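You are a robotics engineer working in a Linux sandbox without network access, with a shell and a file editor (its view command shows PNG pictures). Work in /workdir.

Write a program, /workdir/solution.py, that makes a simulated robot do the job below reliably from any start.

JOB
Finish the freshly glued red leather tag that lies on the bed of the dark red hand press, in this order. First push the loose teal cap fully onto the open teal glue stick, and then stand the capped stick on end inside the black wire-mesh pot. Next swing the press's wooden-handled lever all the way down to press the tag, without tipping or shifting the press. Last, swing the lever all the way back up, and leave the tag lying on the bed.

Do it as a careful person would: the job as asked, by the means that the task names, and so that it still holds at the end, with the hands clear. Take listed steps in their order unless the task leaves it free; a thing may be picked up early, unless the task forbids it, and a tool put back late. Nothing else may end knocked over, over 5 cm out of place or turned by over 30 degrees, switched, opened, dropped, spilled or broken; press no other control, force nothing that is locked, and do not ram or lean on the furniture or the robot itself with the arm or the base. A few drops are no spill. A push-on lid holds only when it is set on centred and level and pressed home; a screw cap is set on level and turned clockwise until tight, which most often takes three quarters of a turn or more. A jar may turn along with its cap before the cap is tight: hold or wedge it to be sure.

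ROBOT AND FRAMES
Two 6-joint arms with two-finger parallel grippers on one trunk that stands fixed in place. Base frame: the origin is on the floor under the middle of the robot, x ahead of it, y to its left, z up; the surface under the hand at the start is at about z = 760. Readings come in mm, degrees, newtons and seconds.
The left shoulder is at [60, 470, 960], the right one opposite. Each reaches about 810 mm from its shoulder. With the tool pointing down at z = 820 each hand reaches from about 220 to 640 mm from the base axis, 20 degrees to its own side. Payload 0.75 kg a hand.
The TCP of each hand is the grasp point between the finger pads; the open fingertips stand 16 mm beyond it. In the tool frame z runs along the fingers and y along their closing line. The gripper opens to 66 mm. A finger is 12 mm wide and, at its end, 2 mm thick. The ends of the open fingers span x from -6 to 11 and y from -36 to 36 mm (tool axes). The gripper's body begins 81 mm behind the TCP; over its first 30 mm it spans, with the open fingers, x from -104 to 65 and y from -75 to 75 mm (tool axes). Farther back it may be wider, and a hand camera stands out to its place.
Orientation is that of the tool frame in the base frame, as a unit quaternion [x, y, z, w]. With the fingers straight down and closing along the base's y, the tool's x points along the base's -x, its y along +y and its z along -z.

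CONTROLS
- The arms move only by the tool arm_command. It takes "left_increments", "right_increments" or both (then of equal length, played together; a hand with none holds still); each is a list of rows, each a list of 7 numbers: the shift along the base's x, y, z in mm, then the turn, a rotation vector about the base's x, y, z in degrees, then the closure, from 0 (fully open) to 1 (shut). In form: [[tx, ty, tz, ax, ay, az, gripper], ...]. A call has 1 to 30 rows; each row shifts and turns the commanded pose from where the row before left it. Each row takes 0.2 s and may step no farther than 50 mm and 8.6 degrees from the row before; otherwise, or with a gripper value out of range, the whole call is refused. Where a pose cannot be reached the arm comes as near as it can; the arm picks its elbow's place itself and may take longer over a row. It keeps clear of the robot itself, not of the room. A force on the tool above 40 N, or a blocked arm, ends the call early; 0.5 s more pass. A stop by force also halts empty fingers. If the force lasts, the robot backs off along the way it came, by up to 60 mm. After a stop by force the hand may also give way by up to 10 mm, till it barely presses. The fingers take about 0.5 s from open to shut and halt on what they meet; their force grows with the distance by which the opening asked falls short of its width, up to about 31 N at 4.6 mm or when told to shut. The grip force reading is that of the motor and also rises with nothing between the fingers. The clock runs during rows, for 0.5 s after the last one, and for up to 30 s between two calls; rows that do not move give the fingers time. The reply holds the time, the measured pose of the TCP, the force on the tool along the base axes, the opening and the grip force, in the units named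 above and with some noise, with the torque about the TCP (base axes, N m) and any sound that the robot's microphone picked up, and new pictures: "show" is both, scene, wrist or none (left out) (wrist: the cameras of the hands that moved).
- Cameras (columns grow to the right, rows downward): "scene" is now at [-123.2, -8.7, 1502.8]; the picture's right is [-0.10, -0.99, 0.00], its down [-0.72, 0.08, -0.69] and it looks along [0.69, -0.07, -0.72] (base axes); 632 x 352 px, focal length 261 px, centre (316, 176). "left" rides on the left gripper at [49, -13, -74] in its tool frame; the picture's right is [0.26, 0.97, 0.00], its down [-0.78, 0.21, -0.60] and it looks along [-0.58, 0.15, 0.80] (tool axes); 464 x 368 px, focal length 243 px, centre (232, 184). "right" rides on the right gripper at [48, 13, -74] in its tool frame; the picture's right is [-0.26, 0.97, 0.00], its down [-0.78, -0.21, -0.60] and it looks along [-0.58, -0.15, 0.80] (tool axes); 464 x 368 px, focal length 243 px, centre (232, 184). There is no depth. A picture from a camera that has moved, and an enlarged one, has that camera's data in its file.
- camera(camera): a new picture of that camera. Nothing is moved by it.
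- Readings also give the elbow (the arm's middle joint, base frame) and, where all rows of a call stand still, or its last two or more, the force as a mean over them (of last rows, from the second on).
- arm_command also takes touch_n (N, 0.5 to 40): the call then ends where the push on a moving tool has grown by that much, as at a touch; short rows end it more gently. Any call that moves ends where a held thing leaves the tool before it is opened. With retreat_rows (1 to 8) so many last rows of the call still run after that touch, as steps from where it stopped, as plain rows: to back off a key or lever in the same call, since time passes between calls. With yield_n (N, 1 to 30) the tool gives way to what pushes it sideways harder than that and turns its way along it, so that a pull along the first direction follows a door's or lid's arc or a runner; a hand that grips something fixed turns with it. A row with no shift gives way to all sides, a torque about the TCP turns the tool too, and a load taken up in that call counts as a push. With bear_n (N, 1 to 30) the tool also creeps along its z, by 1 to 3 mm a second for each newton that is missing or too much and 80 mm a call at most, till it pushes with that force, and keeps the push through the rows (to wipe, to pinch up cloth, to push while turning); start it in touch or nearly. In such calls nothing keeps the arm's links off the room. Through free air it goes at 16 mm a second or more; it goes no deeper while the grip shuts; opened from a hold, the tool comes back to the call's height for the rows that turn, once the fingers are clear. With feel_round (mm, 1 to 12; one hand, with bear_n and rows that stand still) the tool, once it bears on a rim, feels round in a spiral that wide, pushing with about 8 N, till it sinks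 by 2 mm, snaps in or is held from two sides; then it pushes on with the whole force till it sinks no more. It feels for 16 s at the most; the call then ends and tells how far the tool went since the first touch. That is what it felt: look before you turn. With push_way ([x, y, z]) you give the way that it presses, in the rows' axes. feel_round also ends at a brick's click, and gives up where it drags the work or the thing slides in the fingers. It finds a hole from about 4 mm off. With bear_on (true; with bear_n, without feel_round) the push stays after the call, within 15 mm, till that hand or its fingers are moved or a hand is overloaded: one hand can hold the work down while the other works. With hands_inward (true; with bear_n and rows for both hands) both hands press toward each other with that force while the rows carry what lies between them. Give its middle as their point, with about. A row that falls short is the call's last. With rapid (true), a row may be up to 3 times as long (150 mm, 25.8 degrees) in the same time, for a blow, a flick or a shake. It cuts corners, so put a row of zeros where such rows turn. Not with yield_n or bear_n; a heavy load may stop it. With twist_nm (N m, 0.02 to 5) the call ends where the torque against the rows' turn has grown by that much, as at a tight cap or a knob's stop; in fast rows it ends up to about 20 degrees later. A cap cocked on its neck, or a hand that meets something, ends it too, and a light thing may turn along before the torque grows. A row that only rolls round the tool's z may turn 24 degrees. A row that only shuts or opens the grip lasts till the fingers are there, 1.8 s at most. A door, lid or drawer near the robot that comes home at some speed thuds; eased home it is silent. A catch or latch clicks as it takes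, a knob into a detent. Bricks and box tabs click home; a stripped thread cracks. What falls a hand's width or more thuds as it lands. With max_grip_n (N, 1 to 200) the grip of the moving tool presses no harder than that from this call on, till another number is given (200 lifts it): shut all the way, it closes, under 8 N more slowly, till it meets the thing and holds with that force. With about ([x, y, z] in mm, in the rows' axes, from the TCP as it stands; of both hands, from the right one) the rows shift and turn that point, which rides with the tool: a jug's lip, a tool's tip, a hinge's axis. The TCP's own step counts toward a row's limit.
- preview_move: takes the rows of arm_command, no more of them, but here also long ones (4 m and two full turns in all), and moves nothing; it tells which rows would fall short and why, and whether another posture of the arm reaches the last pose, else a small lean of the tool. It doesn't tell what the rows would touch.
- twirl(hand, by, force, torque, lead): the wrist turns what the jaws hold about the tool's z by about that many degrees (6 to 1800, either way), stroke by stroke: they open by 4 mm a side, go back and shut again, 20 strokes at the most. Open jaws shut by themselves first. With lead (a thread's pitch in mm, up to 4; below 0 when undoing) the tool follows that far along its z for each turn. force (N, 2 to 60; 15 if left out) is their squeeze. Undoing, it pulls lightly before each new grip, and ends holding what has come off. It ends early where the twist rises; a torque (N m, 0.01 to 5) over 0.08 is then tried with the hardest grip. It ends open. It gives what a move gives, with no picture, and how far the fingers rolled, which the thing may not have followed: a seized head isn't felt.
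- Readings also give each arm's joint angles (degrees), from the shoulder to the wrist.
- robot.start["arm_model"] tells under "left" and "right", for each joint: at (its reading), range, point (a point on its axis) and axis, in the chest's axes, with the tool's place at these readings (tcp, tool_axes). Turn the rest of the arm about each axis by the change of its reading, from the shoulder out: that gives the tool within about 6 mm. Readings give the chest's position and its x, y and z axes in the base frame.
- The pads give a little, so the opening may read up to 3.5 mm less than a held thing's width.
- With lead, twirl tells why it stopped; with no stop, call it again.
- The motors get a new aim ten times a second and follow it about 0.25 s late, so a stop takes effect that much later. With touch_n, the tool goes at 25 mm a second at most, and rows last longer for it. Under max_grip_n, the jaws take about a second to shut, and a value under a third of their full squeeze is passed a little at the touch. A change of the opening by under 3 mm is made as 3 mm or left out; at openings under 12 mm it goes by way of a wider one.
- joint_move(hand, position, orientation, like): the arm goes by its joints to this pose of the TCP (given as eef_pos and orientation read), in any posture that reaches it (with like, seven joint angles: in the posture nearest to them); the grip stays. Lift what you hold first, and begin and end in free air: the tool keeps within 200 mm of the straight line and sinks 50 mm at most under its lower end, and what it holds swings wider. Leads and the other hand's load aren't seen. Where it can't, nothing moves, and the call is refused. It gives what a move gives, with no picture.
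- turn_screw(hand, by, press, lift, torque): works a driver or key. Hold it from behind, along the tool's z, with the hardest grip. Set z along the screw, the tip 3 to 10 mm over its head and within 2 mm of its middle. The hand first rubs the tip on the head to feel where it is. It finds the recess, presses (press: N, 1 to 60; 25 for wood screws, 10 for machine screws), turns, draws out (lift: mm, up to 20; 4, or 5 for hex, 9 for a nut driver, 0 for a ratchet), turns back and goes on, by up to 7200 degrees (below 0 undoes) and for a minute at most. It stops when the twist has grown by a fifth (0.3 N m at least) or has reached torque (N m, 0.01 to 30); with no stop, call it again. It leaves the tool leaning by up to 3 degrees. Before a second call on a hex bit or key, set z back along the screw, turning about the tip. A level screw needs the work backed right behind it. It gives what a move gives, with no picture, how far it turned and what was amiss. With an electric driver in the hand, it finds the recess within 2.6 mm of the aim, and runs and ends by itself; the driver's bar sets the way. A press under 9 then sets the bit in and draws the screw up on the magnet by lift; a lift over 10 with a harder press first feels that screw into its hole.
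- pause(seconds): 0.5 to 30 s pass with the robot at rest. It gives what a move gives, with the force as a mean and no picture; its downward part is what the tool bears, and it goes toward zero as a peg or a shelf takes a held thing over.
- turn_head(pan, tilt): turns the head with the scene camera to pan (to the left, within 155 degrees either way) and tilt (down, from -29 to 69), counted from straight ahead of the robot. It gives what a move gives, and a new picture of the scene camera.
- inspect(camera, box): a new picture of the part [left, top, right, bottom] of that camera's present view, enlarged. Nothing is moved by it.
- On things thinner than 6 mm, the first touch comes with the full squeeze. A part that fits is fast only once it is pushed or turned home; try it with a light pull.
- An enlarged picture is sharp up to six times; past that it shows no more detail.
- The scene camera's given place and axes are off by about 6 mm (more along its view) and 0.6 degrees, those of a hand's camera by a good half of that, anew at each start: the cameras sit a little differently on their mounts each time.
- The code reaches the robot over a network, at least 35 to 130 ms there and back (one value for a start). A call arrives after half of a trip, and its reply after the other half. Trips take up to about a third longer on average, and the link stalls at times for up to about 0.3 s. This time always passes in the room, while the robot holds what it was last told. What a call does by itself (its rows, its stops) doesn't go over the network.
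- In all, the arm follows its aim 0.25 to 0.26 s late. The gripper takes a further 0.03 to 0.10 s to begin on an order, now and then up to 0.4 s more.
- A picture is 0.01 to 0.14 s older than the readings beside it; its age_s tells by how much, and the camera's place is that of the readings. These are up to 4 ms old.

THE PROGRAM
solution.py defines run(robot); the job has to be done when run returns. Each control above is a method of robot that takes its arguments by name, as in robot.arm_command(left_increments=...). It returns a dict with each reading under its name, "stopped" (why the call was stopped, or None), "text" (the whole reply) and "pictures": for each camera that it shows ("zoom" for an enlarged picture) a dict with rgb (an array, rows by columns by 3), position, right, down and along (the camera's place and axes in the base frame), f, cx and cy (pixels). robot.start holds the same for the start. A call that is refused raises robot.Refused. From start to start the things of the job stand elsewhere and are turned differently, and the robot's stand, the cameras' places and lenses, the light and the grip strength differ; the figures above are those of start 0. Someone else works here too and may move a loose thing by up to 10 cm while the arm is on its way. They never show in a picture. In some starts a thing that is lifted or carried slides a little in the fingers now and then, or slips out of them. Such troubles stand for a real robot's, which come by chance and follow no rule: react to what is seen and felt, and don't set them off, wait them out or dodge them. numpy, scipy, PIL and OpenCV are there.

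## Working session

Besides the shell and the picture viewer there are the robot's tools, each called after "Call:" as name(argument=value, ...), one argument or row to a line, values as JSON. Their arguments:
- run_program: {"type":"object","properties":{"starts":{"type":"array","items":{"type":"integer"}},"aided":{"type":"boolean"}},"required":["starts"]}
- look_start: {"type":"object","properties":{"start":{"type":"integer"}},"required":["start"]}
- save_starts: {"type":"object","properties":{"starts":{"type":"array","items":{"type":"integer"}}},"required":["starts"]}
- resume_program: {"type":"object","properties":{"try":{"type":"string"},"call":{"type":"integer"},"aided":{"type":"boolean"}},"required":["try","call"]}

Start 0 reads:
clock: 0.0
left_eef_pos: [274.6, 94.1, 1106.2]
left_orientation: [0.001, 1.0, 0.005, -0.005]
left_wrist_force: [-0.7, 0.2, 1.0]
left_moment: [0.01, -0.06, 0.03]
left_finger_gap: 65.9
left_grasp_force: 0.0
left_joint angles: [60.2, 17.2, 0.0, 58.0, 0.3, 105.7, 60.1]
left_elbow: [132.0, 343.9, 1229.0]
right_eef_pos: [276.0, -89.9, 1113.6]
right_orientation: [0.0, 1.0, -0.006, -0.003]
right_wrist_force: [-0.2, -0.7, -0.8]
right_moment: [0.07, -0.01, 0.02]
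right_finger_gap: 65.9
right_grasp_force: 0.1
right_joint angles: [60.4, 18.8, 0.0, 54.1, 0.0, 107.9, 60.4]
right_elbow: [136.1, -336.9, 1225.0]
chest position: [0.2, 0.1, 960.0]
chest axes: [[1.0, -0.0002, 0.0], [0.0002, 1.0, 0.0], [0.0, 0.0, 1.0]]
head pan, tilt: [-6.0, 46.4]
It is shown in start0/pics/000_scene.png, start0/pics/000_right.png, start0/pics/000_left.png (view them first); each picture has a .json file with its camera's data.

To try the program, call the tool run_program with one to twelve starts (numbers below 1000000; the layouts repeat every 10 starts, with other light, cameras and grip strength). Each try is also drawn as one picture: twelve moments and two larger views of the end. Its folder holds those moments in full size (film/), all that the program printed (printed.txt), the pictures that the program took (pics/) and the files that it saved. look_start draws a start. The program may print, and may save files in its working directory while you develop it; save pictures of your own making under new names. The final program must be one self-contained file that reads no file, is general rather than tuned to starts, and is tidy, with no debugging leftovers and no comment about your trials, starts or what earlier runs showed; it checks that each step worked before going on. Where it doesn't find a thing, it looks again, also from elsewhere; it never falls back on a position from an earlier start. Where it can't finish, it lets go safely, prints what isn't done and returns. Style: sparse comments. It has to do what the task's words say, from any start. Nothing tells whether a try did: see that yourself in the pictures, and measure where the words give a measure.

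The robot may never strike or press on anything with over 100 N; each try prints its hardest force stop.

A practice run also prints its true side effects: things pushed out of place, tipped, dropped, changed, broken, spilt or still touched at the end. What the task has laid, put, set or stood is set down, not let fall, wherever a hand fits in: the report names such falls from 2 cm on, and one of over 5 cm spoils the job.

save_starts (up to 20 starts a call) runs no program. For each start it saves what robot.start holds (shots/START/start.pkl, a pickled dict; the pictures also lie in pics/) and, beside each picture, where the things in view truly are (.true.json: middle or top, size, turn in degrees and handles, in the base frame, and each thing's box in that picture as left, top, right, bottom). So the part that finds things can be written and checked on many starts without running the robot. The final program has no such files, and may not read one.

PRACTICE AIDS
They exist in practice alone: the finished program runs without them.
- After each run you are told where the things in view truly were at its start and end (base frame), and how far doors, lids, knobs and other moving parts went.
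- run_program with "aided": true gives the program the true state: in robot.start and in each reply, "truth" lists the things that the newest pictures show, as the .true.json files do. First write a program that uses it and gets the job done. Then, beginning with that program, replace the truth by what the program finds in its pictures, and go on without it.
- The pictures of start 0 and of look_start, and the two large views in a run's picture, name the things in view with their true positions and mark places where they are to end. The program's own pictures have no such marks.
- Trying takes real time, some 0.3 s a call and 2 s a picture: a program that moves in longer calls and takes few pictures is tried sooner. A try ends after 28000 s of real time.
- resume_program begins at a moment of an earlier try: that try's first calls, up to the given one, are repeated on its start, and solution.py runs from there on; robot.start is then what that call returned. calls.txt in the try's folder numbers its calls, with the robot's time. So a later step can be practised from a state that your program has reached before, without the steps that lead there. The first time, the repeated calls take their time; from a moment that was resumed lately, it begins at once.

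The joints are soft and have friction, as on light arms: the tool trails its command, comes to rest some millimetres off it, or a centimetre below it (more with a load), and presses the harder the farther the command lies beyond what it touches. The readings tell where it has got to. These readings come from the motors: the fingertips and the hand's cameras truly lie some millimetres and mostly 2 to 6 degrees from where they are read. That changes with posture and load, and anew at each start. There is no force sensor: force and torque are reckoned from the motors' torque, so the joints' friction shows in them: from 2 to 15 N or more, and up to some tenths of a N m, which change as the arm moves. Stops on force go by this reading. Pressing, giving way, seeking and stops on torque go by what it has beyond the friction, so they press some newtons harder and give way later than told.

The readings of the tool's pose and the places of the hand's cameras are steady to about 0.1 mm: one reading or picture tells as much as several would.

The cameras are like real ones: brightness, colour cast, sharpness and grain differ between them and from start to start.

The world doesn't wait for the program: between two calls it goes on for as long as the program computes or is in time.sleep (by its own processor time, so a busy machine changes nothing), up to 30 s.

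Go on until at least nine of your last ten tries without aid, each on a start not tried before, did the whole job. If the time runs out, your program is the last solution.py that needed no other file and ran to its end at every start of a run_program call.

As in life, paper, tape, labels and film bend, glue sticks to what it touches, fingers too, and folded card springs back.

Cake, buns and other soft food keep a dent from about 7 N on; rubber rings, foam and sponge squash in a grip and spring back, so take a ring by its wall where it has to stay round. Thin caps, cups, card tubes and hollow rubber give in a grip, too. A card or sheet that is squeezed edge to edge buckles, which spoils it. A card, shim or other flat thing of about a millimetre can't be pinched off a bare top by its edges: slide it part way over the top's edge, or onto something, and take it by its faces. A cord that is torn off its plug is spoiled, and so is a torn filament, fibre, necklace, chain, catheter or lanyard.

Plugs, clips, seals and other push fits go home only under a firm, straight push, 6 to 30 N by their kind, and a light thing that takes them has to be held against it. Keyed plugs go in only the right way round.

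```bash
cd /workdir; ls -laR . | head -50; cat start0/pics/*.json; nproc; free -g; python3 -c "import cv2, scipy, numpy; print(cv2.__version__, scipy.__version__, numpy.__version__)"; pip list 2>/dev/null
```

```text
.:
total 16
drwxr-xr-x  4 agent agent 4096 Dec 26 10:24 .
drwxr-xr-x 22 root  root  4096 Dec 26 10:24 ..
drwxr-xr-x  2 agent agent 4096 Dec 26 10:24 pics
drwxr-xr-x  3 agent agent 4096 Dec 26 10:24 start0

./pics:
total 8
drwxr-xr-x 2 agent agent 4096 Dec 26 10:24 .
drwxr-xr-x 4 agent agent 4096 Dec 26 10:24 ..

./start0:
total 12
drwxr-xr-x 3 agent agent 4096 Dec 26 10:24 .
drwxr-xr-x 4 agent agent 4096 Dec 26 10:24 ..
drwxr-xr-x 2 agent agent 4096 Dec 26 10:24 pics

./start0/pics:
total 784
drwxr-xr-x 2 agent agent   4096 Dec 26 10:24 .
drwxr-xr-x 3 agent agent   4096 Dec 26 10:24 ..
-rw-r--r-- 1 agent agent    191 Jan  1  1970 000_left.json
-rw-r--r-- 1 agent agent 276994 Jan  1  1970 000_left.png
-rw-r--r-- 1 agent agent    197 Jan  1  1970 000_right.json
-rw-r--r-- 1 agent agent 215684 Jan  1  1970 000_right.png
-rw-r--r-- 1 agent agent    197 Jan  1  1970 000_scene.json
-rw-r--r-- 1 agent agent 286073 Jan  1  1970 000_scene.png
{"position": [227.3, 80.6, 1181.1], "right": [-0.254, 0.9671, 0.0116], "down": [0.782, 0.1983, 0.591], "along": [0.5692, 0.1592, -0.8066], "f": 243.4, "cx": 232.0, "cy": 184.0, "age_s": 0.08}{"position": [227.3, -76.6, 1186.5], "right": [0.2575, 0.9662, -0.0126], "down": [0.7789, -0.1999, 0.5944], "along": [0.5718, -0.163, -0.8041], "f": 243.4, "cx": 232.0, "cy": 184.0, "age_s": 0.092}{"position": [-123.2, -8.7, 1502.8], "right": [-0.1048, -0.9945, 0.0], "down": [-0.7203, 0.0759, -0.6895], "along": [0.6857, -0.0723, -0.7243], "f": 261.1, "cx": 316.0, "cy": 176.0, "age_s": 0.079}2
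               total        used        free      shared  buff/cache   available
Mem:               3           0           3           0           0           3
Swap:              0           0           0
4.12.0 1.16.1 2.3.5
```

View /workdir/start0/pics/000_scene.png

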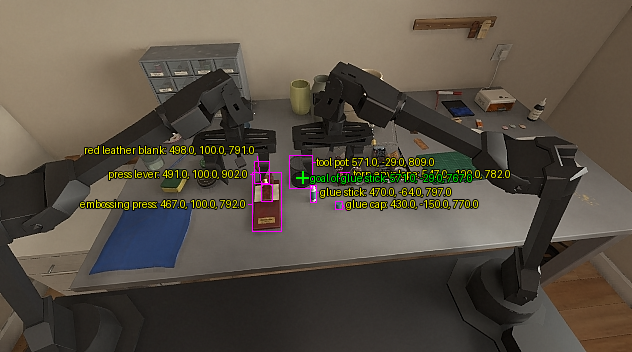

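View /workdir/start0/pics/000_right.png

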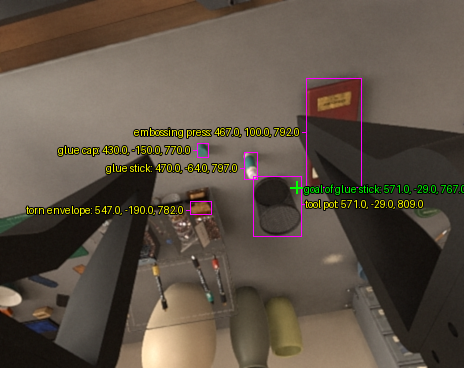

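View /workdir/start0/pics/000_left.png

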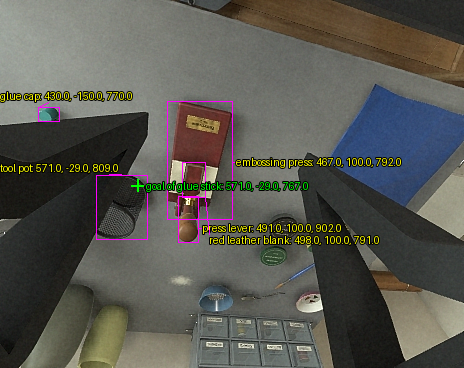

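Call:
save_starts(
  starts=[0,1,2,3,4,5,6,7,8,9,10,11,12,13,14,15,16,17,18,19],
)

```text
shots/0: start.pkl, pics/000_scene.true.json, pics/000_right.true.json, pics/000_left.true.json
shots/1: start.pkl, pics/000_scene.true.json, pics/000_right.true.json, pics/000_left.true.json
shots/2: start.pkl, pics/000_scene.true.json, pics/000_right.true.json, pics/000_left.true.json
shots/3: start.pkl, pics/000_scene.true.json, pics/000_right.true.json, pics/000_left.true.json
shots/4: start.pkl, pics/000_scene.true.json, pics/000_right.true.json, pics/000_left.true.json
shots/5: start.pkl, pics/000_scene.true.json, pics/000_right.true.json, pics/000_left.true.json
shots/6: start.pkl, pics/000_scene.true.json, pics/000_right.true.json, pics/000_left.true.json
shots/7: start.pkl, pics/000_scene.true.json, pics/000_right.true.json, pics/000_left.true.json
shots/8: start.pkl, pics/000_scene.true.json, pics/000_right.true.json, pics/000_left.true.json
shots/9: start.pkl, pics/000_scene.true.json, pics/000_right.true.json, pics/000_left.true.json
shots/10: start.pkl, pics/000_scene.true.json, pics/000_right.true.json, pics/000_left.true.json
shots/11: start.pkl, pics/000_scene.true.json, pics/000_right.true.json, pics/000_left.true.json
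shots/12: start.pkl, pics/000_scene.true.json, pics/000_right.true.json, pics/000_left.true.json
shots/13: start.pkl, pics/000_scene.true.json, pics/000_right.true.json, pics/000_left.true.json
shots/14: start.pkl, pics/000_scene.true.json, pics/000_right.true.json, pics/000_left.true.json
shots/15: start.pkl, pics/000_scene.true.json, pics/000_right.true.json, pics/000_left.true.json
shots/16: start.pkl, pics/000_scene.true.json, pics/000_right.true.json, pics/000_left.true.json
shots/17: start.pkl, pics/000_scene.true.json, pics/000_right.true.json, pics/000_left.true.json
shots/18: start.pkl, pics/000_scene.true.json, pics/000_right.true.json, pics/000_left.true.json
shots/19: start.pkl, pics/000_scene.true.json, pics/000_right.true.json, pics/000_left.true.json
```

Call:
look_start(
  start=1,
)

```text
clock: 0.0
left_eef_pos: [272.5, 99.6, 1085.4]
left_orientation: [0.001, 1.0, 0.005, -0.004]
left_wrist_force: [0.1, -0.3, -0.6]
left_moment: [-0.03, 0.04, -0.01]
left_finger_gap: 66.0
left_grasp_force: 0.0
left_joint angles: [60.1, 14.7, 0.0, 65.8, 0.1, 100.3, 60.0]
left_elbow: [127.0, 354.1, 1235.1]
right_eef_pos: [262.3, -123.2, 1124.5]
right_orientation: [0.0, 1.0, -0.005, -0.002]
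right_wrist_force: [0.2, -0.1, -0.1]
right_moment: [-0.02, 0.01, 0.02]
right_finger_gap: 66.0
right_grasp_force: 0.1
right_joint angles: [59.8, 10.9, 0.0, 63.5, -0.1, 106.3, 59.7]
right_elbow: [118.0, -370.1, 1242.9]
chest position: [0.1, 0.3, 960.1]
chest axes: [[1.0, -0.0002, 0.0], [0.0002, 1.0, 0.0], [0.0, 0.0, 1.0]]
head pan, tilt: [16.9, 49.6]
pictures: runs/002_start1/pics/000_scene.png, runs/002_start1/pics/000_right.png, runs/002_start1/pics/000_left.png
```

```bash
cd /workdir; ls shots/0 shots/0/pics; cat shots/0/pics/000_scene.true.json; echo; python3 -c "
import pickle
d=pickle.load(open('shots/0/start.pkl','rb'))
for k,v in d.items():
    if k=='pictures':
        for c,p in v.items(): print(c,{a:(b if a!='rgb' else b.shape) for a,b in p.items()})
    else: print(k,repr(v))
"
```

```text
shots/0:
pics
start.pkl

shots/0/pics:
000_left.json
000_left.png
000_left.true.json
000_right.json
000_right.png
000_right.true.json
000_scene.json
000_scene.png
000_scene.true.json
{"time_s": 0.0, "things": [{"name": "glue stick", "centre": [470.0, -64.0, 797.0], "size": [20.0, 20.0, 74.0], "yaw": 147.0, "tilt": 0, "foot_top_z": [760.0, 834.0], "box": [310, 185, 316, 202]}, {"name": "tool pot", "centre": [571.0, -29.0, 809.0], "size": [80.0, 80.0, 98.0], "yaw": 40.0, "tilt": 0, "foot_top_z": [760.0, 858.0], "box": [289, 155, 312, 188]}, {"name": "press lever", "centre": [491.0, 100.0, 902.0], "handles": [[461.0, 100.0, 952.0]], "moves": "turns", "axis": [0.0, -1.0, 0.0], "pivot": [550.0, 100.0, 810.0], "now": -48.0, "shut_open": [-48.0, 1.0], "box": [254, 161, 269, 183]}, {"name": "glue cap", "centre": [430.0, -150.0, 770.0], "size": [20.0, 20.0, 21.0], "yaw": -90.0, "tilt": 0, "foot_top_z": [760.0, 781.0], "box": [335, 201, 342, 209]}, {"name": "red leather blank", "centre":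 [498.0, 100.0, 791.0], "size": [36.0, 76.0, 2.0], "yaw": -90.0, "tilt": 0, "foot_top_z": [790.0, 792.0], "box": [261, 184, 272, 201]}, {"name": "embossing press", "centre": [467.0, 100.0, 792.0], "size": [92.0, 214.0, 64.0], "yaw": -90.0, "tilt": 0, "foot_top_z": [760.0, 824.0], "box": [252, 172, 281, 231]}, {"name": "torn envelope", "centre": [547.0, -190.0, 782.0], "size": [44.0, 47.0, 9.0], "yaw": -90.0, "tilt": 0, "foot_top_z": [777.0, 786.0], "box": [338, 172, 349, 178]}]}
stopped None
text 'clock: 0.0\nleft_eef_pos: [274.6, 94.1, 1106.2]\nleft_orientation: [0.001, 1.0, 0.005, -0.005]\nleft_wrist_force: [-0.7, 0.2, 1.0]\nleft_moment: [0.01, -0.06, 0.03]\nleft_finger_gap: 65.9\nleft_grasp_force: 0.0\nleft_joint angles: [60.2, 17.2, 0.0, 58.0, 0.3, 105.7, 60.1]\nleft_elbow: [132.0, 343.9, 1229.0]\nright_eef_pos: [276.0, -89.9, 1113.6]\nright_orientation: [0.0, 1.0, -0.006, -0.003]\nright_wrist_force: [-0.2, -0.7, -0.8]\nright_moment: [0.07, -0.01, 0.02]\nright_finger_gap: 65.9\nright_grasp_force: 0.1\nright_joint angles: [60.4, 18.8, 0.0, 54.1, 0.0, 107.9, 60.4]\nright_elbow: [136.1, -336.9, 1225.0]\nchest position: [0.2, 0.1, 960.0]\nchest axes: [[1.0, -0.0002, 0.0], [0.0002, 1.0, 0.0], [0.0, 0.0, 1.0]]\nhead pan, tilt: [-6.0, 46.4]'
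clock 0.0
left_eef_pos [274.6, 94.1, 1106.2]
left_orientation [0.001, 1.0, 0.005, -0.005]
left_wrist_force [-0.7, 0.2, 1.0]
left_moment [0.01, -0.06, 0.03]
left_finger_gap 65.9
left_grasp_force 0.0
left_joint angles [60.2, 17.2, 0.0, 58.0, 0.3, 105.7, 60.1]
left_elbow [132.0, 343.9, 1229.0]
right_eef_pos [276.0, -89.9, 1113.6]
right_orientation [0.0, 1.0, -0.006, -0.003]
right_wrist_force [-0.2, -0.7, -0.8]
right_moment [0.07, -0.01, 0.02]
right_finger_gap 65.9
right_grasp_force 0.1
right_joint angles [60.4, 18.8, 0.0, 54.1, 0.0, 107.9, 60.4]
right_elbow [136.1, -336.9, 1225.0]
chest position [0.2, 0.1, 960.0]
chest axes [[1.0, -0.0002, 0.0], [0.0002, 1.0, 0.0], [0.0, 0.0, 1.0]]
head pan, tilt [-6.0, 46.4]
scene {'position': array([-123.2,   -8.7, 1502.8]), 'right': array([-0.1048, -0.9945,  0.    ]), 'down': array([-0.7203,  0.0759, -0.6895]), 'along': array([ 0.6857, -0.0723, -0.7243]), 'f': 261.1, 'cx': 316.0, 'cy': 176.0, 'age_s': 0.079, 'rgb': (352, 632, 3)}
right {'position': array([ 227.3,  -76.6, 1186.5]), 'right': array([ 0.2575,  0.9662, -0.0126]), 'down': array([ 0.7789, -0.1999,  0.5944]), 'along': array([ 0.5718, -0.163 , -0.8041]), 'f': 243.4, 'cx': 232.0, 'cy': 184.0, 'age_s': 0.092, 'rgb': (368, 464, 3)}
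left {'position': array([ 227.3,   80.6, 1181.1]), 'right': array([-0.254 ,  0.9671,  0.0116]), 'down': array([0.782 , 0.1983, 0.591 ]), 'along': array([ 0.5692,  0.1592, -0.8066]), 'f': 243.4, 'cx': 232.0, 'cy': 184.0, 'age_s': 0.08, 'rgb': (368, 464, 3)}
arm_model {'left': {'at': [60.17, 17.17, 0.0, 57.96, 0.25, 105.66, 60.13], 'range': [[-175.0, 175.0], [-104.0, 70.0], [0.0, 0.0], [2.0, 178.0], [-175.0, 175.0], [-105.0, 126.0], [-175.0, 175.0]], 'point': [[60.0, 470.0, -48.1], [60.0, 470.0, 0.0], [60.0, 470.0, 0.0], [132.4, 343.8, 269.1], [228.5, 176.1, 320.4], [276.6, 92.3, 346.1], [275.5, 93.3, 241.3]], 'axis': [[0.0, 0.0, -1.0], [0.8675, 0.4974, 0.0], [0.0, 0.0, 0.0], [0.8675, 0.4974, 0.0], [-0.4808, 0.8384, -0.2567], [0.8681, 0.4964, -0.0043], [0.0105, -0.0097, 0.9999]], 'slides': [False, False, False, False, False, False, False], 'tcp': [274.6, 94.2, 146.3], 'tool_axes': [[-1.0, 0.001, 0.0097], [0.0011, 1.0, 0.0097], [-0.0097, 0.0097, -0.9999]]}, 'right': {'at': [60.39, 18.8, 0.0, 54.06, 0.0, 107.89, 60.37], 'range': [[-175.0, 175.0], [-104.0, 70.0], [0.0, 0.0], [2.0, 178.0], [-175.0, 175.0], [-105.0, 126.0], [-175.0, 175.0]], 'point': [[60.0, -470.0, -48.0], [60.0, -470.0, 0.0], [60.0, -470.0, 0.0], [135.6, -336.9, 264.8], [230.1, -170.8, 323.7], [277.3, -87.7, 353.2], [276.6, -88.9, 248.4]], 'axis': [[0.0, 0.0, 1.0], [-0.8694, 0.4941, 0.0], [0.0, 0.0, 0.0], [-0.8694, 0.4941, 0.0], [0.4721, 0.8308, 0.2946], [-0.8694, 0.4941, 0.0], [-0.0065, -0.0114, -0.9999]], 'slides': [False, False, False, False, False, False, False], 'tcp': [276.0, -90.0, 153.5], 'tool_axes': [[-1.0, 0.0004, 0.0057], [0.0003, 0.9999, -0.0114], [-0.0058, -0.0114, -0.9999]]}}
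```

View /workdir/runs/002_start1/pics/000_scene.png

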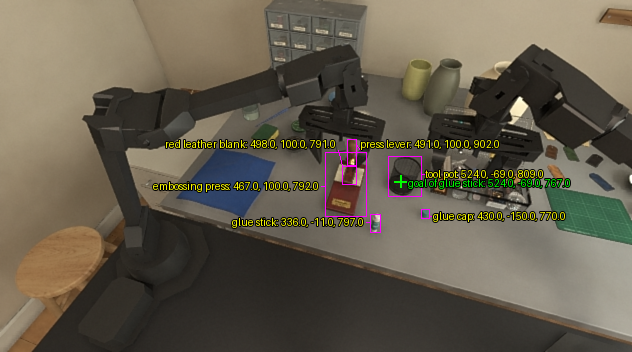

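```bash
cd /workdir; python3 -c "
import json,pickle
for s in range(20):
    T={}
    for c in ['scene','left','right']:
        for t in json.load(open(f'shots/{s}/pics/000_{c}.true.json'))['things']: T[t['name']]=t
    d=pickle.load(open(f'shots/{s}/start.pkl','rb'))
    print(s,d['head pan, tilt'],d['left_eef_pos'],d['right_eef_pos'],d['pictures']['scene']['position'],d['pictures']['scene']['f'],d['pictures']['left']['f'],d['pictures']['right']['f'], d['chest position'])
    for n,t in sorted(T.items()):
        print('   ',n,{k:v for k,v in t.items() if k not in('name','box')})
" | head -150
```

```text
0 [-6.0, 46.4] [274.6, 94.1, 1106.2] [276.0, -89.9, 1113.6] [-123.2   -8.7 1502.8] 261.1 243.4 243.4 [0.2, 0.1, 960.0]
    embossing press {'centre': [467.0, 100.0, 792.0], 'size': [92.0, 214.0, 64.0], 'yaw': -90.0, 'tilt': 0, 'foot_top_z': [760.0, 824.0]}
    glue cap {'centre': [430.0, -150.0, 770.0], 'size': [20.0, 20.0, 21.0], 'yaw': -90.0, 'tilt': 0, 'foot_top_z': [760.0, 781.0]}
    glue stick {'centre': [470.0, -64.0, 797.0], 'size': [20.0, 20.0, 74.0], 'yaw': 147.0, 'tilt': 0, 'foot_top_z': [760.0, 834.0]}
    press lever {'centre': [491.0, 100.0, 902.0], 'handles': [[461.0, 100.0, 952.0]], 'moves': 'turns', 'axis': [0.0, -1.0, 0.0], 'pivot': [550.0, 100.0, 810.0], 'now': -48.0, 'shut_open': [-48.0, 1.0]}
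    red leather blank {'centre': [498.0, 100.0, 791.0], 'size': [36.0, 76.0, 2.0], 'yaw': -90.0, 'tilt': 0, 'foot_top_z': [790.0, 792.0]}
    tool pot {'centre': [571.0, -29.0, 809.0], 'size': [80.0, 80.0, 98.0], 'yaw': 40.0, 'tilt': 0, 'foot_top_z': [760.0, 858.0]}
    torn envelope {'centre': [547.0, -190.0, 782.0], 'size': [44.0, 47.0, 9.0], 'yaw': -90.0, 'tilt': 0, 'foot_top_z': [777.0, 786.0]}
1 [16.9, 49.6] [272.5, 99.6, 1085.4] [262.3, -123.2, 1124.5] [-129.3   23.7 1498.3] 284.6 243.4 243.4 [0.1, 0.3, 960.1]
    embossing press {'centre': [467.0, 100.0, 792.0], 'size': [92.0, 214.0, 64.0], 'yaw': -90.0, 'tilt': 0, 'foot_top_z': [760.0, 824.0]}
    glue cap {'centre': [430.0, -150.0, 770.0], 'size': [20.0, 20.0, 21.0], 'yaw': -90.0, 'tilt': 0, 'foot_top_z': [760.0, 781.0]}
    glue stick {'centre': [336.0, -11.0, 797.0], 'size': [20.0, 20.0, 74.0], 'yaw': -54.0, 'tilt': 0, 'foot_top_z': [760.0, 834.0]}
    press lever {'centre': [491.0, 100.0, 902.0], 'handles': [[461.0, 100.0, 952.0]], 'moves': 'turns', 'axis': [0.0, -1.0, 0.0], 'pivot': [550.0, 100.0, 810.0], 'now': -48.0, 'shut_open': [-48.0, 1.0]}
    red leather blank {'centre': [498.0, 100.0, 791.0], 'size': [36.0, 76.0, 2.0], 'yaw': -90.0, 'tilt': 0, 'foot_top_z': [790.0, 792.0]}
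    tool pot {'centre': [524.0, -69.0, 809.0], 'size': [80.0, 80.0, 98.0], 'yaw': -160.0, 'tilt': 0, 'foot_top_z': [760.0, 858.0]}
2 [-4.1, 42.7] [277.2, 84.6, 1085.8] [263.6, -120.6, 1086.1] [-119.8   -6.3 1508.4] 278.3 243.4 243.4 [0.1, 0.1, 959.9]
    embossing press {'centre': [467.0, 100.0, 792.0], 'size': [92.0, 214.0, 64.0], 'yaw': -90.0, 'tilt': 0, 'foot_top_z': [760.0, 824.0]}
    glue cap {'centre': [430.0, -150.0, 770.0], 'size': [20.0, 20.0, 21.0], 'yaw': -90.0, 'tilt': 0, 'foot_top_z': [760.0, 781.0]}
    glue stick {'centre': [478.0, -99.0, 797.0], 'size': [20.0, 20.0, 74.0], 'yaw': -105.0, 'tilt': 0, 'foot_top_z': [760.0, 834.0]}
    press lever {'centre': [491.0, 100.0, 902.0], 'handles': [[461.0, 100.0, 952.0]], 'moves': 'turns', 'axis': [0.0, -1.0, 0.0], 'pivot': [550.0, 100.0, 810.0], 'now': -48.0, 'shut_open': [-48.0, 1.0]}
    purple gem jar {'centre': [542.0, -247.0, 782.0], 'size': [39.0, 39.0, 23.0], 'yaw': -90.0, 'tilt': 90, 'foot_top_z': [762.0, 801.0]}
    red leather blank {'centre': [498.0, 100.0, 791.0], 'size': [36.0, 76.0, 2.0], 'yaw': -90.0, 'tilt': 0, 'foot_top_z': [790.0, 792.0]}
    tool pot {'centre': [566.0, -23.0, 809.0], 'size': [80.0, 80.0, 98.0], 'yaw': -150.0, 'tilt': 0, 'foot_top_z': [760.0, 858.0]}
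    topaz gem jar {'centre': [562.0, -247.0, 782.0], 'size': [39.0, 39.0, 23.0], 'yaw': -90.0, 'tilt': 90, 'foot_top_z': [762.0, 801.0]}
    torn envelope {'centre': [547.0, -190.0, 782.0], 'size': [44.0, 47.0, 9.0], 'yaw': -90.0, 'tilt': 0, 'foot_top_z': [777.0, 786.0]}
3 [13.9, 50.7] [273.8, 96.8, 1085.3] [305.7, -179.5, 1113.5] [-129.3   19.2 1496.6] 287.4 243.4 243.4 [-0.0, 0.1, 960.2]
    amber gem jar {'centre': [582.0, -247.0, 782.0], 'size': [39.0, 39.0, 23.0], 'yaw': -90.0, 'tilt': 90, 'foot_top_z': [762.0, 801.0]}
    brad box {'centre': [549.0, -188.0, 767.0], 'size': [50.0, 51.0, 10.0], 'yaw': -90.0, 'tilt': 0, 'foot_top_z': [762.0, 772.0]}
    embossing press {'centre': [467.0, 100.0, 792.0], 'size': [92.0, 214.0, 64.0], 'yaw': -90.0, 'tilt': 0, 'foot_top_z': [760.0, 824.0]}
    glue cap {'centre': [430.0, -150.0, 770.0], 'size': [20.0, 20.0, 21.0], 'yaw': -90.0, 'tilt': 0, 'foot_top_z': [760.0, 781.0]}
    glue stick {'centre': [465.0, -86.0, 797.0], 'size': [20.0, 20.0, 74.0], 'yaw': 156.0, 'tilt': 0, 'foot_top_z': [760.0, 834.0]}
    press lever {'centre': [491.0, 100.0, 902.0], 'handles': [[461.0, 100.0, 952.0]], 'moves': 'turns', 'axis': [0.0, -1.0, 0.0], 'pivot': [550.0, 100.0, 810.0], 'now': -48.0, 'shut_open': [-48.0, 1.0]}
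    purple gem jar {'centre': [542.0, -247.0, 782.0], 'size': [39.0, 39.0, 23.0], 'yaw': -90.0, 'tilt': 90, 'foot_top_z': [762.0, 801.0]}
    red leather blank {'centre': [498.0, 100.0, 791.0], 'size': [36.0, 76.0, 2.0], 'yaw': -90.0, 'tilt': 0, 'foot_top_z': [790.0, 792.0]}
    ribbon slide {'centre': [557.0, -302.0, 763.0], 'size': [36.0, 49.0, 2.0], 'yaw': -90.0, 'tilt': 0, 'foot_top_z': [762.0, 764.0]}
    tool pot {'centre': [589.0, -89.0, 809.0], 'size': [80.0, 80.0, 98.0], 'yaw': -29.0, 'tilt': 0, 'foot_top_z': [760.0, 858.0]}
    topaz gem jar {'centre': [562.0, -247.0, 782.0], 'size': [39.0, 39.0, 23.0], 'yaw': -90.0, 'tilt': 90, 'foot_top_z': [762.0, 801.0]}
    torn envelope {'centre': [547.0, -190.0, 782.0], 'size': [44.0, 47.0, 9.0], 'yaw': -90.0, 'tilt': 0, 'foot_top_z': [777.0, 786.0]}
4 [12.0, 55.8] [273.6, 97.3, 1085.9] [313.9, -164.9, 1115.4] [-134.1   15.4 1489.7] 252.2 243.4 243.4 [0.1, -0.0, 960.0]
    embossing press {'centre': [467.0, 50.0, 792.0], 'size': [92.0, 214.0, 64.0], 'yaw': -90.0, 'tilt': 0, 'foot_top_z': [760.0, 824.0]}
    glue cap {'centre': [430.0, -200.0, 770.0], 'size': [20.0, 20.0, 21.0], 'yaw': -90.0, 'tilt': 0, 'foot_top_z': [760.0, 781.0]}
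    glue stick {'centre': [372.0, -107.0, 797.0], 'size': [20.0, 20.0, 74.0], 'yaw': -122.0, 'tilt': 0, 'foot_top_z': [760.0, 834.0]}
    press lever {'centre': [491.0, 50.0, 902.0], 'handles': [[461.0, 50.0, 952.0]], 'moves': 'turns', 'axis': [0.0, -1.0, 0.0], 'pivot': [550.0, 50.0, 810.0], 'now': -48.0, 'shut_open': [-48.0, 1.0]}
    purple gem jar {'centre': [542.0, -297.0, 782.0], 'size': [39.0, 39.0, 23.0], 'yaw': -90.0, 'tilt': 90, 'foot_top_z': [762.0, 801.0]}
    red leather blank {'centre': [498.0, 50.0, 791.0], 'size': [36.0, 76.0, 2.0], 'yaw': -90.0, 'tilt': 0, 'foot_top_z': [790.0, 792.0]}
    tool pot {'centre': [509.0, -94.0, 809.0], 'size': [80.0, 80.0, 98.0], 'yaw': 0.0, 'tilt': 0, 'foot_top_z': [760.0, 858.0]}
    topaz gem jar {'centre': [562.0, -297.0, 782.0], 'size': [39.0, 39.0, 23.0], 'yaw': -90.0, 'tilt': 90, 'foot_top_z': [762.0, 801.0]}
    torn envelope {'centre': [547.0, -240.0, 782.0], 'size': [44.0, 47.0, 9.0], 'yaw': -90.0, 'tilt': 0, 'foot_top_z': [777.0, 786.0]}
5 [9.6, 36.8] [308.9, 173.0, 1085.8] [283.8, -61.0, 1085.8] [-116.6   15.3 1517.6] 230.2 243.4 243.4 [-0.0, -0.0, 960.0]
    embossing press {'centre': [517.0, 150.0, 792.0], 'size': [92.0, 214.0, 64.0], 'yaw': -90.0, 'tilt': 0, 'foot_top_z': [760.0, 824.0]}
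    glue cap {'centre': [480.0, -100.0, 770.0], 'size': [20.0, 20.0, 21.0], 'yaw': -90.0, 'tilt': 0, 'foot_top_z': [760.0, 781.0]}
    glue stick {'centre': [356.0, 16.0, 797.0], 'size': [20.0, 20.0, 74.0], 'yaw': -97.0, 'tilt': 0, 'foot_top_z': [760.0, 834.0]}
    press lever {'centre': [541.0, 150.0, 902.0], 'handles': [[511.0, 150.0, 952.0]], 'moves': 'turns', 'axis': [0.0, -1.0, 0.0], 'pivot': [600.0, 150.0, 810.0], 'now': -48.0, 'shut_open': [-48.0, 1.0]}
    red leather blank {'centre': [548.0, 150.0, 791.0], 'size': [36.0, 76.0, 2.0], 'yaw': -90.0, 'tilt': 0, 'foot_top_z': [790.0, 792.0]}
    tool pot {'centre': [534.0, 11.0, 809.0], 'size': [80.0, 80.0, 98.0], 'yaw': 151.0, 'tilt': 0, 'foot_top_z': [760.0, 858.0]}
    torn envelope {'centre': [597.0, -140.0, 782.0], 'size': [44.0, 47.0, 9.0], 'yaw': -90.0, 'tilt': 0, 'foot_top_z': [777.0, 786.0]}
6 [-9.5, 44.9] [342.0, 241.4, 1086.3] [276.5, -86.5, 1084.8] [-122.7  -14.2 1505. ] 227.8 243.4 243.4 [-0.1, -0.0, 960.0]
    amber gem jar {'centre': [582.0, -197.0, 782.0], 'size': [39.0, 39.0, 23.0], 'yaw': -90.0, 'tilt': 90, 'foot_top_z': [762.0, 801.0]}
    embossing press {'centre': [467.0, 150.0, 792.0], 'size': [92.0, 214.0, 64.0], 'yaw': -90.0, 'tilt': 0, 'foot_top_z': [760.0, 824.0]}
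    gilding wax lid {'centre': [600.0, 380.0, 778.0], 'size': [70.0, 71.0, 8.0], 'yaw': -90.0, 'tilt': 0, 'foot_top_z': [774.0, 782.0]}
    gilding wax tin {'centre': [600.0, 380.0, 770.0], 'size': [68.0, 68.0, 20.0], 'yaw': -90.0, 'tilt': 0, 'foot_top_z': [760.0, 780.0]}
    glue cap {'centre': [430.0, -100.0, 770.0], 'size': [20.0, 20.0, 21.0], 'yaw': -90.0, 'tilt': 0, 'foot_top_z': [760.0, 781.0]}
    glue stick {'centre': [354.0, 52.0, 797.0], 'size': [20.0, 20.0, 74.0], 'yaw': 40.0, 'tilt': 0, 'foot_top_z': [760.0, 834.0]}
    microfibre cloth {'centre': [387.0, 533.0, 763.0], 'corners': [[502.0, 413.0, 763.0], [506.0, 652.0, 763.0], [265.0, 659.0, 763.0], [260.0, 420.0, 764.0]], 'top_z': 766.0, 'own_corners': [[265.0, 659.0, 763.0], [260.0, 420.0, 764.0], [502.0, 413.0, 763.0], [506.0, 652.0, 763.0]], 'lies_open': 1.0}
    press lever {'centre': [491.0, 150.0, 902.0], 'handles': [[461.0, 150.0, 952.0]], 'moves': 'turns', 'axis': [0.0, -1.0, 0.0], 'pivot': [550.0, 150.0, 810.0], 'now': -48.0, 'shut_open': [-48.0, 1.0]}
    purple gem jar {'centre': [542.0, -197.0, 782.0], 'size': [39.0, 39.0, 23.0], 'yaw': -90.0, 'tilt': 90, 'foot_top_z': [762.0, 801.0]}
    red leather blank {'centre': [498.0, 150.0, 791.0], 'size': [36.0, 76.0, 2.0], 'yaw': -90.0, 'tilt': 0, 'foot_top_z': [790.0, 792.0]}
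    tool pot {'centre': [507.0, 0.0, 809.0], 'size': [80.0, 80.0, 98.0], 'yaw': 11.0, 'tilt': 0, 'foot_top_z': [760.0, 858.0]}
    topaz gem jar {'centre': [562.0, -197.0, 782.0], 'size': [39.0, 39.0, 23.0], 'yaw': -90.0, 'tilt': 90, 'foot_top_z': [762.0, 801.0]}
    torn envelope {'centre': [547.0, -140.0, 782.0], 'size': [44.0, 47.0, 9.0], 'yaw': -90.0, 'tilt': 0, 'foot_top_z': [777.0, 786.0]}
7 [15.7, 54.2] [334.4, 252.3, 1086.8] [288.3, -32.5, 1084.8] [-133.5   20.7 1491.9] 240.4 243.4 243.4 [-0.0, 0.1, 960.1]
    amber gem jar {'centre': [582.0, -147.0, 782.0], 'size': [39.0, 39.0, 23.0], 'yaw': -90.0, 'tilt': 90, 'foot_top_z': [762.0, 801.0]}
    embossing press {'centre': [467.0, 200.0, 792.0], 'size': [92.0, 214.0, 64.0], 'yaw': -90.0, 'tilt': 0, 'foot_top_z': [760.0, 824.0]}
    gilding wax lid {'centre': [600.0, 430.0, 778.0], 'size': [70.0, 71.0, 8.0], 'yaw': -90.0, 'tilt': 0, 'foot_top_z': [774.0, 782.0]}
    glue cap {'centre': [430.0, -50.0, 770.0], 'size': [20.0, 20.0, 21.0], 'yaw': -90.0, 'tilt': 0, 'foot_top_z': [760.0, 781.0]}
    glue stick {'centre': [309.0, -57.0, 797.0], 'size': [20.0, 20.0, 74.0], 'yaw': -66.0, 'tilt': 0, 'foot_top_z': [760.0, 834.0]}
    press lever {'centre': [491.0, 200.0, 902.0], 'handles': [[461.0, 200.0, 952.0]], 'moves': 'turns', 'axis': [0.0, -1.0, 0.0], 'pivot': [550.0, 200.0, 810.0], 'now': -48.0, 'shut_open': [-48.0, 1.0]}
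    purple gem jar {'centre': [542.0, -147.0, 782.0], 'size': [39.0, 39.0, 23.0], 'yaw': -90.0, 'tilt': 90, 'foot_top_z': [762.0, 801.0]}
    red leather blank {'centre': [498.0, 200.0, 791.0], 'size': [36.0, 76.0, 2.0], 'yaw': -90.0, 'tilt': 0, 'foot_top_z': [790.0, 792.0]}
    ribbon slide {'centre': [557.0, -202.0, 763.0], 'size': [36.0, 49.0, 2.0], 'yaw': -90.0, 'tilt': 0, 'foot_top_z': [762.0, 764.0]}
    tool pot {'centre': [649.0, 154.0, 809.0], 'size': [80.0, 80.0, 98.0], 'yaw': -123.0, 'tilt': 0, 'foot_top_z': [760.0, 858.0]}
    topaz gem jar {'centre': [562.0, -147.0, 782.0], 'size': [39.0, 39.0, 23.0], 'yaw': -90.0, 'tilt': 90, 'foot_top_z': [762.0, 801.0]}
    torn envelope {'centre': [547.0, -90.0, 782.0], 'size': [44.0, 47.0, 9.0], 'yaw': -90.0, 'tilt': 0, 'foot_top_z': [777.0, 786.0]}
8 [-17.4, 56.6] [266.2, 115.0, 1086.4] [305.3, -179.9, 1086.9] [-136.8  -22.  1488.7] 253.9 243.4 243.4 [0.1, 0.0, 960.1]
    amber gem jar {'centre': [582.0, -247.0, 782.0], 'size': [39.0, 39.0, 23.0], 'yaw': -90.0, 'tilt': 90, 'foot_top_z': [762.0, 801.0]}
    bead organiser {'centre': [601.0, -300.0, 787.0], 'size': [280.0, 164.0, 54.0], 'yaw': -90.0, 'tilt': 0, 'foot_top_z': [760.0, 814.0]}
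    embossing press {'centre': [467.0, 100.0, 792.0], 'size': [92.0, 214.0, 64.0], 'yaw': -90.0, 'tilt': 0, 'foot_top_z': [760.0, 824.0]}
    eyelet pot lid {'centre': [549.0, -411.0, 788.0], 'size': [48.0, 54.0, 5.0], 'yaw': -90.0, 'tilt': 0, 'foot_top_z': [786.0, 791.0]}
    glue cap {'centre': [430.0, -150.0, 770.0], 'size': [20.0, 20.0, 21.0], 'yaw': -90.0, 'tilt': 0, 'foot_top_z': [760.0, 781.0]}
    glue stick {'centre': [353.0, -113.0, 797.0], 'size': [20.0, 20.0, 74.0], 'yaw': 70.0, 'tilt': 0, 'foot_top_z': [760.0, 834.0]}
    gold star snap box {'centre': [557.0, -355.0, 773.0], 'size': [48.0, 67.0, 22.0], 'yaw': -91.0, 'tilt': 0, 'foot_top_z': [762.0, 783.0]}
    mauve gem jar {'centre': [602.0, -247.0, 782.0], 'size': [39.0, 39.0, 23.0], 'yaw': -90.0, 'tilt': 90, 'foot_top_z': [762.0, 801.0]}
    press lever {'centre': [491.0, 100.0, 902.0], 'handles': [[461.0, 100.0, 952.0]], 'moves': 'turns', 'axis': [0.0, -1.0, 0.0], 'pivot': [550.0, 100.0, 810.0], 'now': -48.0, 'shut_open': [-48.0, 1.0]}
    purple gem jar {'centre': [542.0, -247.0, 782.0], 'size': [39.0, 39.0, 23.0], 'yaw': -90.0, 'tilt': 90, 'foot_top_z': [762.0, 801.0]}
    red leather blank {'centre': [498.0, 100.0, 791.0], 'size': [36.0, 76.0, 2.0], 'yaw': -90.0, 'tilt': 0, 'foot_top_z': [790.0, 792.0]}
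    ribbon slide {'centre': [557.0, -302.0, 763.0], 'size': [36.0, 49.0, 2.0], 'yaw': -90.0, 'tilt': 0, 'foot_top_z': [762.0, 764.0]}
    rose gem jar {'centre': [622.0, -247.0, 782.0], 'size': [39.0, 39.0, 23.0], 'yaw': -90.0, 'tilt': 90, 'foot_top_z': [762.0, 801.0]}
    tool pot {'centre': [454.0, -46.0, 809.0], 'size': [80.0, 80.0, 98.0], 'yaw': 67.0, 'tilt': 0, 'foot_top_z': [760.0, 858.0]}
    topaz gem jar {'centre': [562.0, -247.0, 782.0], 'size': [39.0, 39.0, 23.0], 'yaw': -90.0, 'tilt': 90, 'foot_top_z': [762.0, 801.0]}
    torn envelope {'centre': [547.0, -190.0, 782.0], 'size': [44.0, 47.0, 9.0], 'yaw': -90.0, 'tilt': 0, 'foot_top_z': [777.0, 786.0]}
9 [16.6, 36.8] [309.7, 173.2, 1121.2] [272.1, -101.2, 1085.8] [-119.    26.3 1517.7] 252.5 243.4 243.4 [0.0, 0.0, 960.1]
    embossing press {'centre': [467.0, 100.0, 792.0], 'size': [92.0, 214.0, 64.0], 'yaw': -90.0, 'tilt': 0, 'foot_top_z': [760.0, 824.0]}
    glue cap {'centre': [430.0, -150.0, 770.0], 'size': [20.0, 20.0, 21.0], 'yaw': -90.0, 'tilt': 0, 'foot_top_z': [760.0, 781.0]}
    glue stick {'centre': [417.0, -35.0, 797.0], 'size': [20.0, 20.0, 74.0], 'yaw': 123.0, 'tilt': 0, 'foot_top_z': [760.0, 834.0]}
    press lever {'centre': [491.0, 100.0, 902.0], 'handles': [[461.0, 100.0, 952.0]], 'moves': 'turns', 'axis': [0.0, -1.0, 0.0], 'pivot': [550.0, 100.0, 810.0], 'now': -48.0, 'shut_open': [-48.0, 1.0]}
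    purple gem jar {'centre': [542.0, -247.0, 782.0], 'size': [39.0, 39.0, 23.0], 'yaw': -90.0, 'tilt': 90, 'foot_top_z': [762.0, 801.0]}
    red leather blank {'centre': [498.0, 100.0, 791.0], 'size': [36.0, 76.0, 2.0], 'yaw': -90.0, 'tilt': 0, 'foot_top_z': [790.0, 792.0]}
    tool pot {'centre': [582.0, -33.0, 809.0], 'size': [80.0, 80.0, 98.0], 'yaw': -3.0, 'tilt': 0, 'foot_top_z': [760.0, 858.0]}
    torn envelope {'centre': [547.0, -190.0, 782.0], 'size': [44.0, 47.0, 9.0], 'yaw': -90.0, 'tilt': 0, 'foot_top_z': [777.0, 786.0]}
10 [16.0, 41.6] [266.2, 115.3, 1085.8] [274.2, -96.6, 1085.9] [-122.1   24.3 1510. ] 286.2 243.4 243.4 [0.0, 0.0, 959.8]
    embossing press {'centre': [467.0, 100.0, 792.0], 'size': [92.0, 214.0, 64.0], 'yaw': -90.0, 'tilt': 0, 'foot_top_z': [760.0, 824.0]}
    glue cap {'centre': [430.0, -150.0, 770.0], 'size': [20.0, 20.0, 21.0], 'yaw': -90.0, 'tilt': 0, 'foot_top_z': [760.0, 781.0]}
    glue stick {'centre': [470.0, -64.0, 797.0], 'size': [20.0, 20.0, 74.0], 'yaw': 147.0, 'tilt': 0, 'foot_top_z': [760.0, 834.0]}
    press lever {'centre': [491.0, 100.0, 902.0], 'handles': [[461.0, 100.0, 952.0]], 'moves': 'turns', 'axis': [0.0, -1.0, 0.0], 'pivot': [550.0, 100.0, 810.0], 'now': -48.0, 'shut_open': [-48.0, 1.0]}
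    purple gem jar {'centre': [542.0, -247.0, 782.0], 'size': [39.0, 39.0, 23.0], 'yaw': -90.0, 'tilt': 90, 'foot_top_z': [762.0, 801.0]}
    red leather blank {'centre': [498.0, 100.0, 791.0], 'size': [36.0, 76.0, 2.0], 'yaw': -90.0, 'tilt': 0, 'foot_top_z': [790.0, 792.0]}
    tool pot {'centre': [571.0, -29.0, 809.0], 'size': [80.0, 80.0, 98.0], 'yaw': 40.0, 'tilt': 0, 'foot_top_z': [760.0, 858.0]}
    torn envelope {'centre': [547.0, -190.0, 782.0], 'size': [44.0, 47.0, 9.0], 'yaw': -90.0, 'tilt': 0, 'foot_top_z': [777.0, 786.0]}
11 [-18.2, 46.3] [268.0, 111.2, 1085.6] [268.5, -109.1, 1085.2] [-126.9  -26.3 1503. ] 219.7 243.4 243.4 [-0.0, -0.1, 960.0]
    embossing press {'centre': [467.0, 100.0, 792.0], 'size': [92.0, 214.0, 64.0], 'yaw': -90.0, 'tilt': 0, 'foot_top_z': [760.0, 824.0]}
    glue cap {'centre': [430.0, -150.0, 770.0], 'size': [20.0, 20.0, 21.0], 'yaw': -90.0, 'tilt': 0, 'foot_top_z': [760.0, 781.0]}
    glue stick {'centre': [336.0, -11.0, 797.0], 'size': [20.0, 20.0, 74.0], 'yaw': -54.0, 'tilt': 0, 'foot_top_z': [760.0, 834.0]}
    press lever {'centre': [491.0, 100.0, 902.0], 'handles': [[461.0, 100.0, 952.0]], 'moves': 'turns', 'axis': [0.0, -1.0, 0.0], 'pivot': [550.0, 100.0, 810.0], 'now': -48.0, 'shut_open': [-48.0, 1.0]}
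    purple gem jar {'centre': [542.0, -247.0, 782.0], 'size': [39.0, 39.0, 23.0], 'yaw': -90.0, 'tilt': 90, 'foot_top_z': [762.0, 801.0]}
    red leather blank {'centre': [498.0, 100.0, 791.0], 'size': [36.0, 76.0, 2.0], 'yaw': -90.0, 'tilt': 0, 'foot_top_z': [790.0, 792.0]}
    tool pot {'centre': [524.0, -69.0, 809.0], 'size': [80.0, 80.0, 98.0], 'yaw': -160.0, 'tilt': 0, 'foot_top_z': [760.0, 858.0]}
    topaz gem jar {'centre': [562.0, -247.0, 782.0], 'size': [39.0, 39.0, 23.0], 'yaw': -90.0, 'tilt': 90, 'foot_top_z': [762.0, 801.0]}
    torn envelope {'centre': [547.0, -190.0, 782.0], 'size': [44.0, 47.0, 9.0], 'yaw': -90.0, 'tilt': 0, 'foot_top_z': [777.0, 786.0]}
12 [12.1, 46.8] [274.1, 95.2, 1085.8] [263.3, -120.9, 1109.6] [-124.9   17.6 1502. ] 246.1 243.4 243.4 [-0.1, -0.0, 960.1]
    embossing press {'centre': [467.0, 100.0, 792.0], 'size': [92.0, 214.0, 64.0], 'yaw': -90.0, 'tilt': 0, 'foot_top_z': [760.0, 824.0]}
    glue cap {'centre': [430.0, -150.0, 770.0], 'size': [20.0, 20.0, 21.0], 'yaw': -90.0, 'tilt': 0, 'foot_top_z': [760.0, 781.0]}
    glue stick {'centre': [478.0, -99.0, 797.0], 'size': [20.0, 20.0, 74.0], 'yaw': -105.0, 'tilt': 0, 'foot_top_z': [760.0, 834.0]}
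    press lever {'centre': [491.0, 100.0, 902.0], 'handles': [[461.0, 100.0, 952.0]], 'moves': 'turns', 'axis': [0.0, -1.0, 0.0], 'pivot': [550.0, 100.0, 810.0], 'now': -48.0, 'shut_open': [-48.0, 1.0]}
    purple gem jar {'centre': [542.0, -247.0, 782.0], 'size': [39.0, 39.0, 23.0], 'yaw': -90.0, 'tilt': 90, 'foot_top_z': [762.0, 801.0]}
    red leather blank {'centre': [498.0, 100.0, 791.0], 'size': [36.0, 76.0, 2.0], 'yaw': -90.0, 'tilt': 0, 'foot_top_z': [790.0, 792.0]}
    tool pot {'centre': [566.0, -23.0, 809.0], 'size': [80.0, 80.0, 98.0], 'yaw': -150.0, 'tilt': 0, 'foot_top_z': [760.0, 858.0]}
    torn envelope {'centre': [547.0, -190.0, 782.0], 'size': [44.0, 47.0, 9.0], 'yaw': -90.0, 'tilt': 0, 'foot_top_z': [777.0, 786.0]}
13 [-15.6, 37.1] [262.7, 124.3, 1085.6] [313.5, -165.4, 1086.8] [-118.9  -24.7 1517.1] 214.3 243.4 243.4 [-0.1, 0.1, 960.0]
    amber gem jar {'centre': [582.0, -247.0, 782.0], 'size': [39.0, 39.0, 23.0], 'yaw': -90.0, 'tilt': 90, 'foot_top_z': [762.0, 801.0]}
    bead organiser {'centre': [601.0, -300.0, 787.0], 'size': [280.0, 164.0, 54.0], 'yaw': -90.0, 'tilt': 0, 'foot_top_z': [760.0, 814.0]}
    embossing press {'centre': [467.0, 100.0, 792.0], 'size': [92.0, 214.0, 64.0], 'yaw': -90.0, 'tilt': 0, 'foot_top_z': [760.0, 824.0]}
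    glue cap {'centre': [430.0, -150.0, 770.0], 'size': [20.0, 20.0, 21.0], 'yaw': -90.0, 'tilt': 0, 'foot_top_z': [760.0, 781.0]}
    glue stick {'centre': [465.0, -86.0, 797.0], 'size': [20.0, 20.0, 74.0], 'yaw': 156.0, 'tilt': 0, 'foot_top_z': [760.0, 834.0]}
    gold star snap box {'centre': [557.0, -355.0, 773.0], 'size': [48.0, 67.0, 22.0], 'yaw': -91.0, 'tilt': 0, 'foot_top_z': [762.0, 783.0]}
    mauve gem jar {'centre': [602.0, -247.0, 782.0], 'size': [39.0, 39.0, 23.0], 'yaw': -90.0, 'tilt': 90, 'foot_top_z': [762.0, 801.0]}
    press lever {'centre': [491.0, 100.0, 902.0], 'handles': [[461.0, 100.0, 952.0]], 'moves': 'turns', 'axis': [0.0, -1.0, 0.0], 'pivot': [550.0, 100.0, 810.0], 'now': -48.0, 'shut_open': [-48.0, 1.0]}
    purple gem jar {'centre': [542.0, -247.0, 782.0], 'size': [39.0, 39.0, 23.0], 'yaw': -90.0, 'tilt': 90, 'foot_top_z': [762.0, 801.0]}
    red leather blank {'centre': [498.0, 100.0, 791.0], 'size': [36.0, 76.0, 2.0], 'yaw': -90.0, 'tilt': 0, 'foot_top_z': [790.0, 792.0]}
    ribbon slide {'centre': [557.0, -302.0, 763.0], 'size': [36.0, 49.0, 2.0], 'yaw': -90.0, 'tilt': 0, 'foot_top_z': [762.0, 764.0]}
    rose gem jar {'centre': [622.0, -247.0, 782.0], 'size': [39.0, 39.0, 23.0], 'yaw': -90.0, 'tilt': 90, 'foot_top_z': [762.0, 801.0]}Exception ignored on flushing sys.stdout:
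BrokenPipeError: [Errno 32] Broken pipe
```

```bash
cd /workdir; mkdir -p v; python3 -c "
import cv2,numpy as np
ims=[cv2.imread(f'shots/{s}/pics/000_scene.png') for s in range(12)]
rows=[np.hstack(ims[i:i+3]) for i in range(0,12,3)]
cv2.imwrite('v/scenes.png',np.vstack(rows))
"
```

```text
(no output)
```

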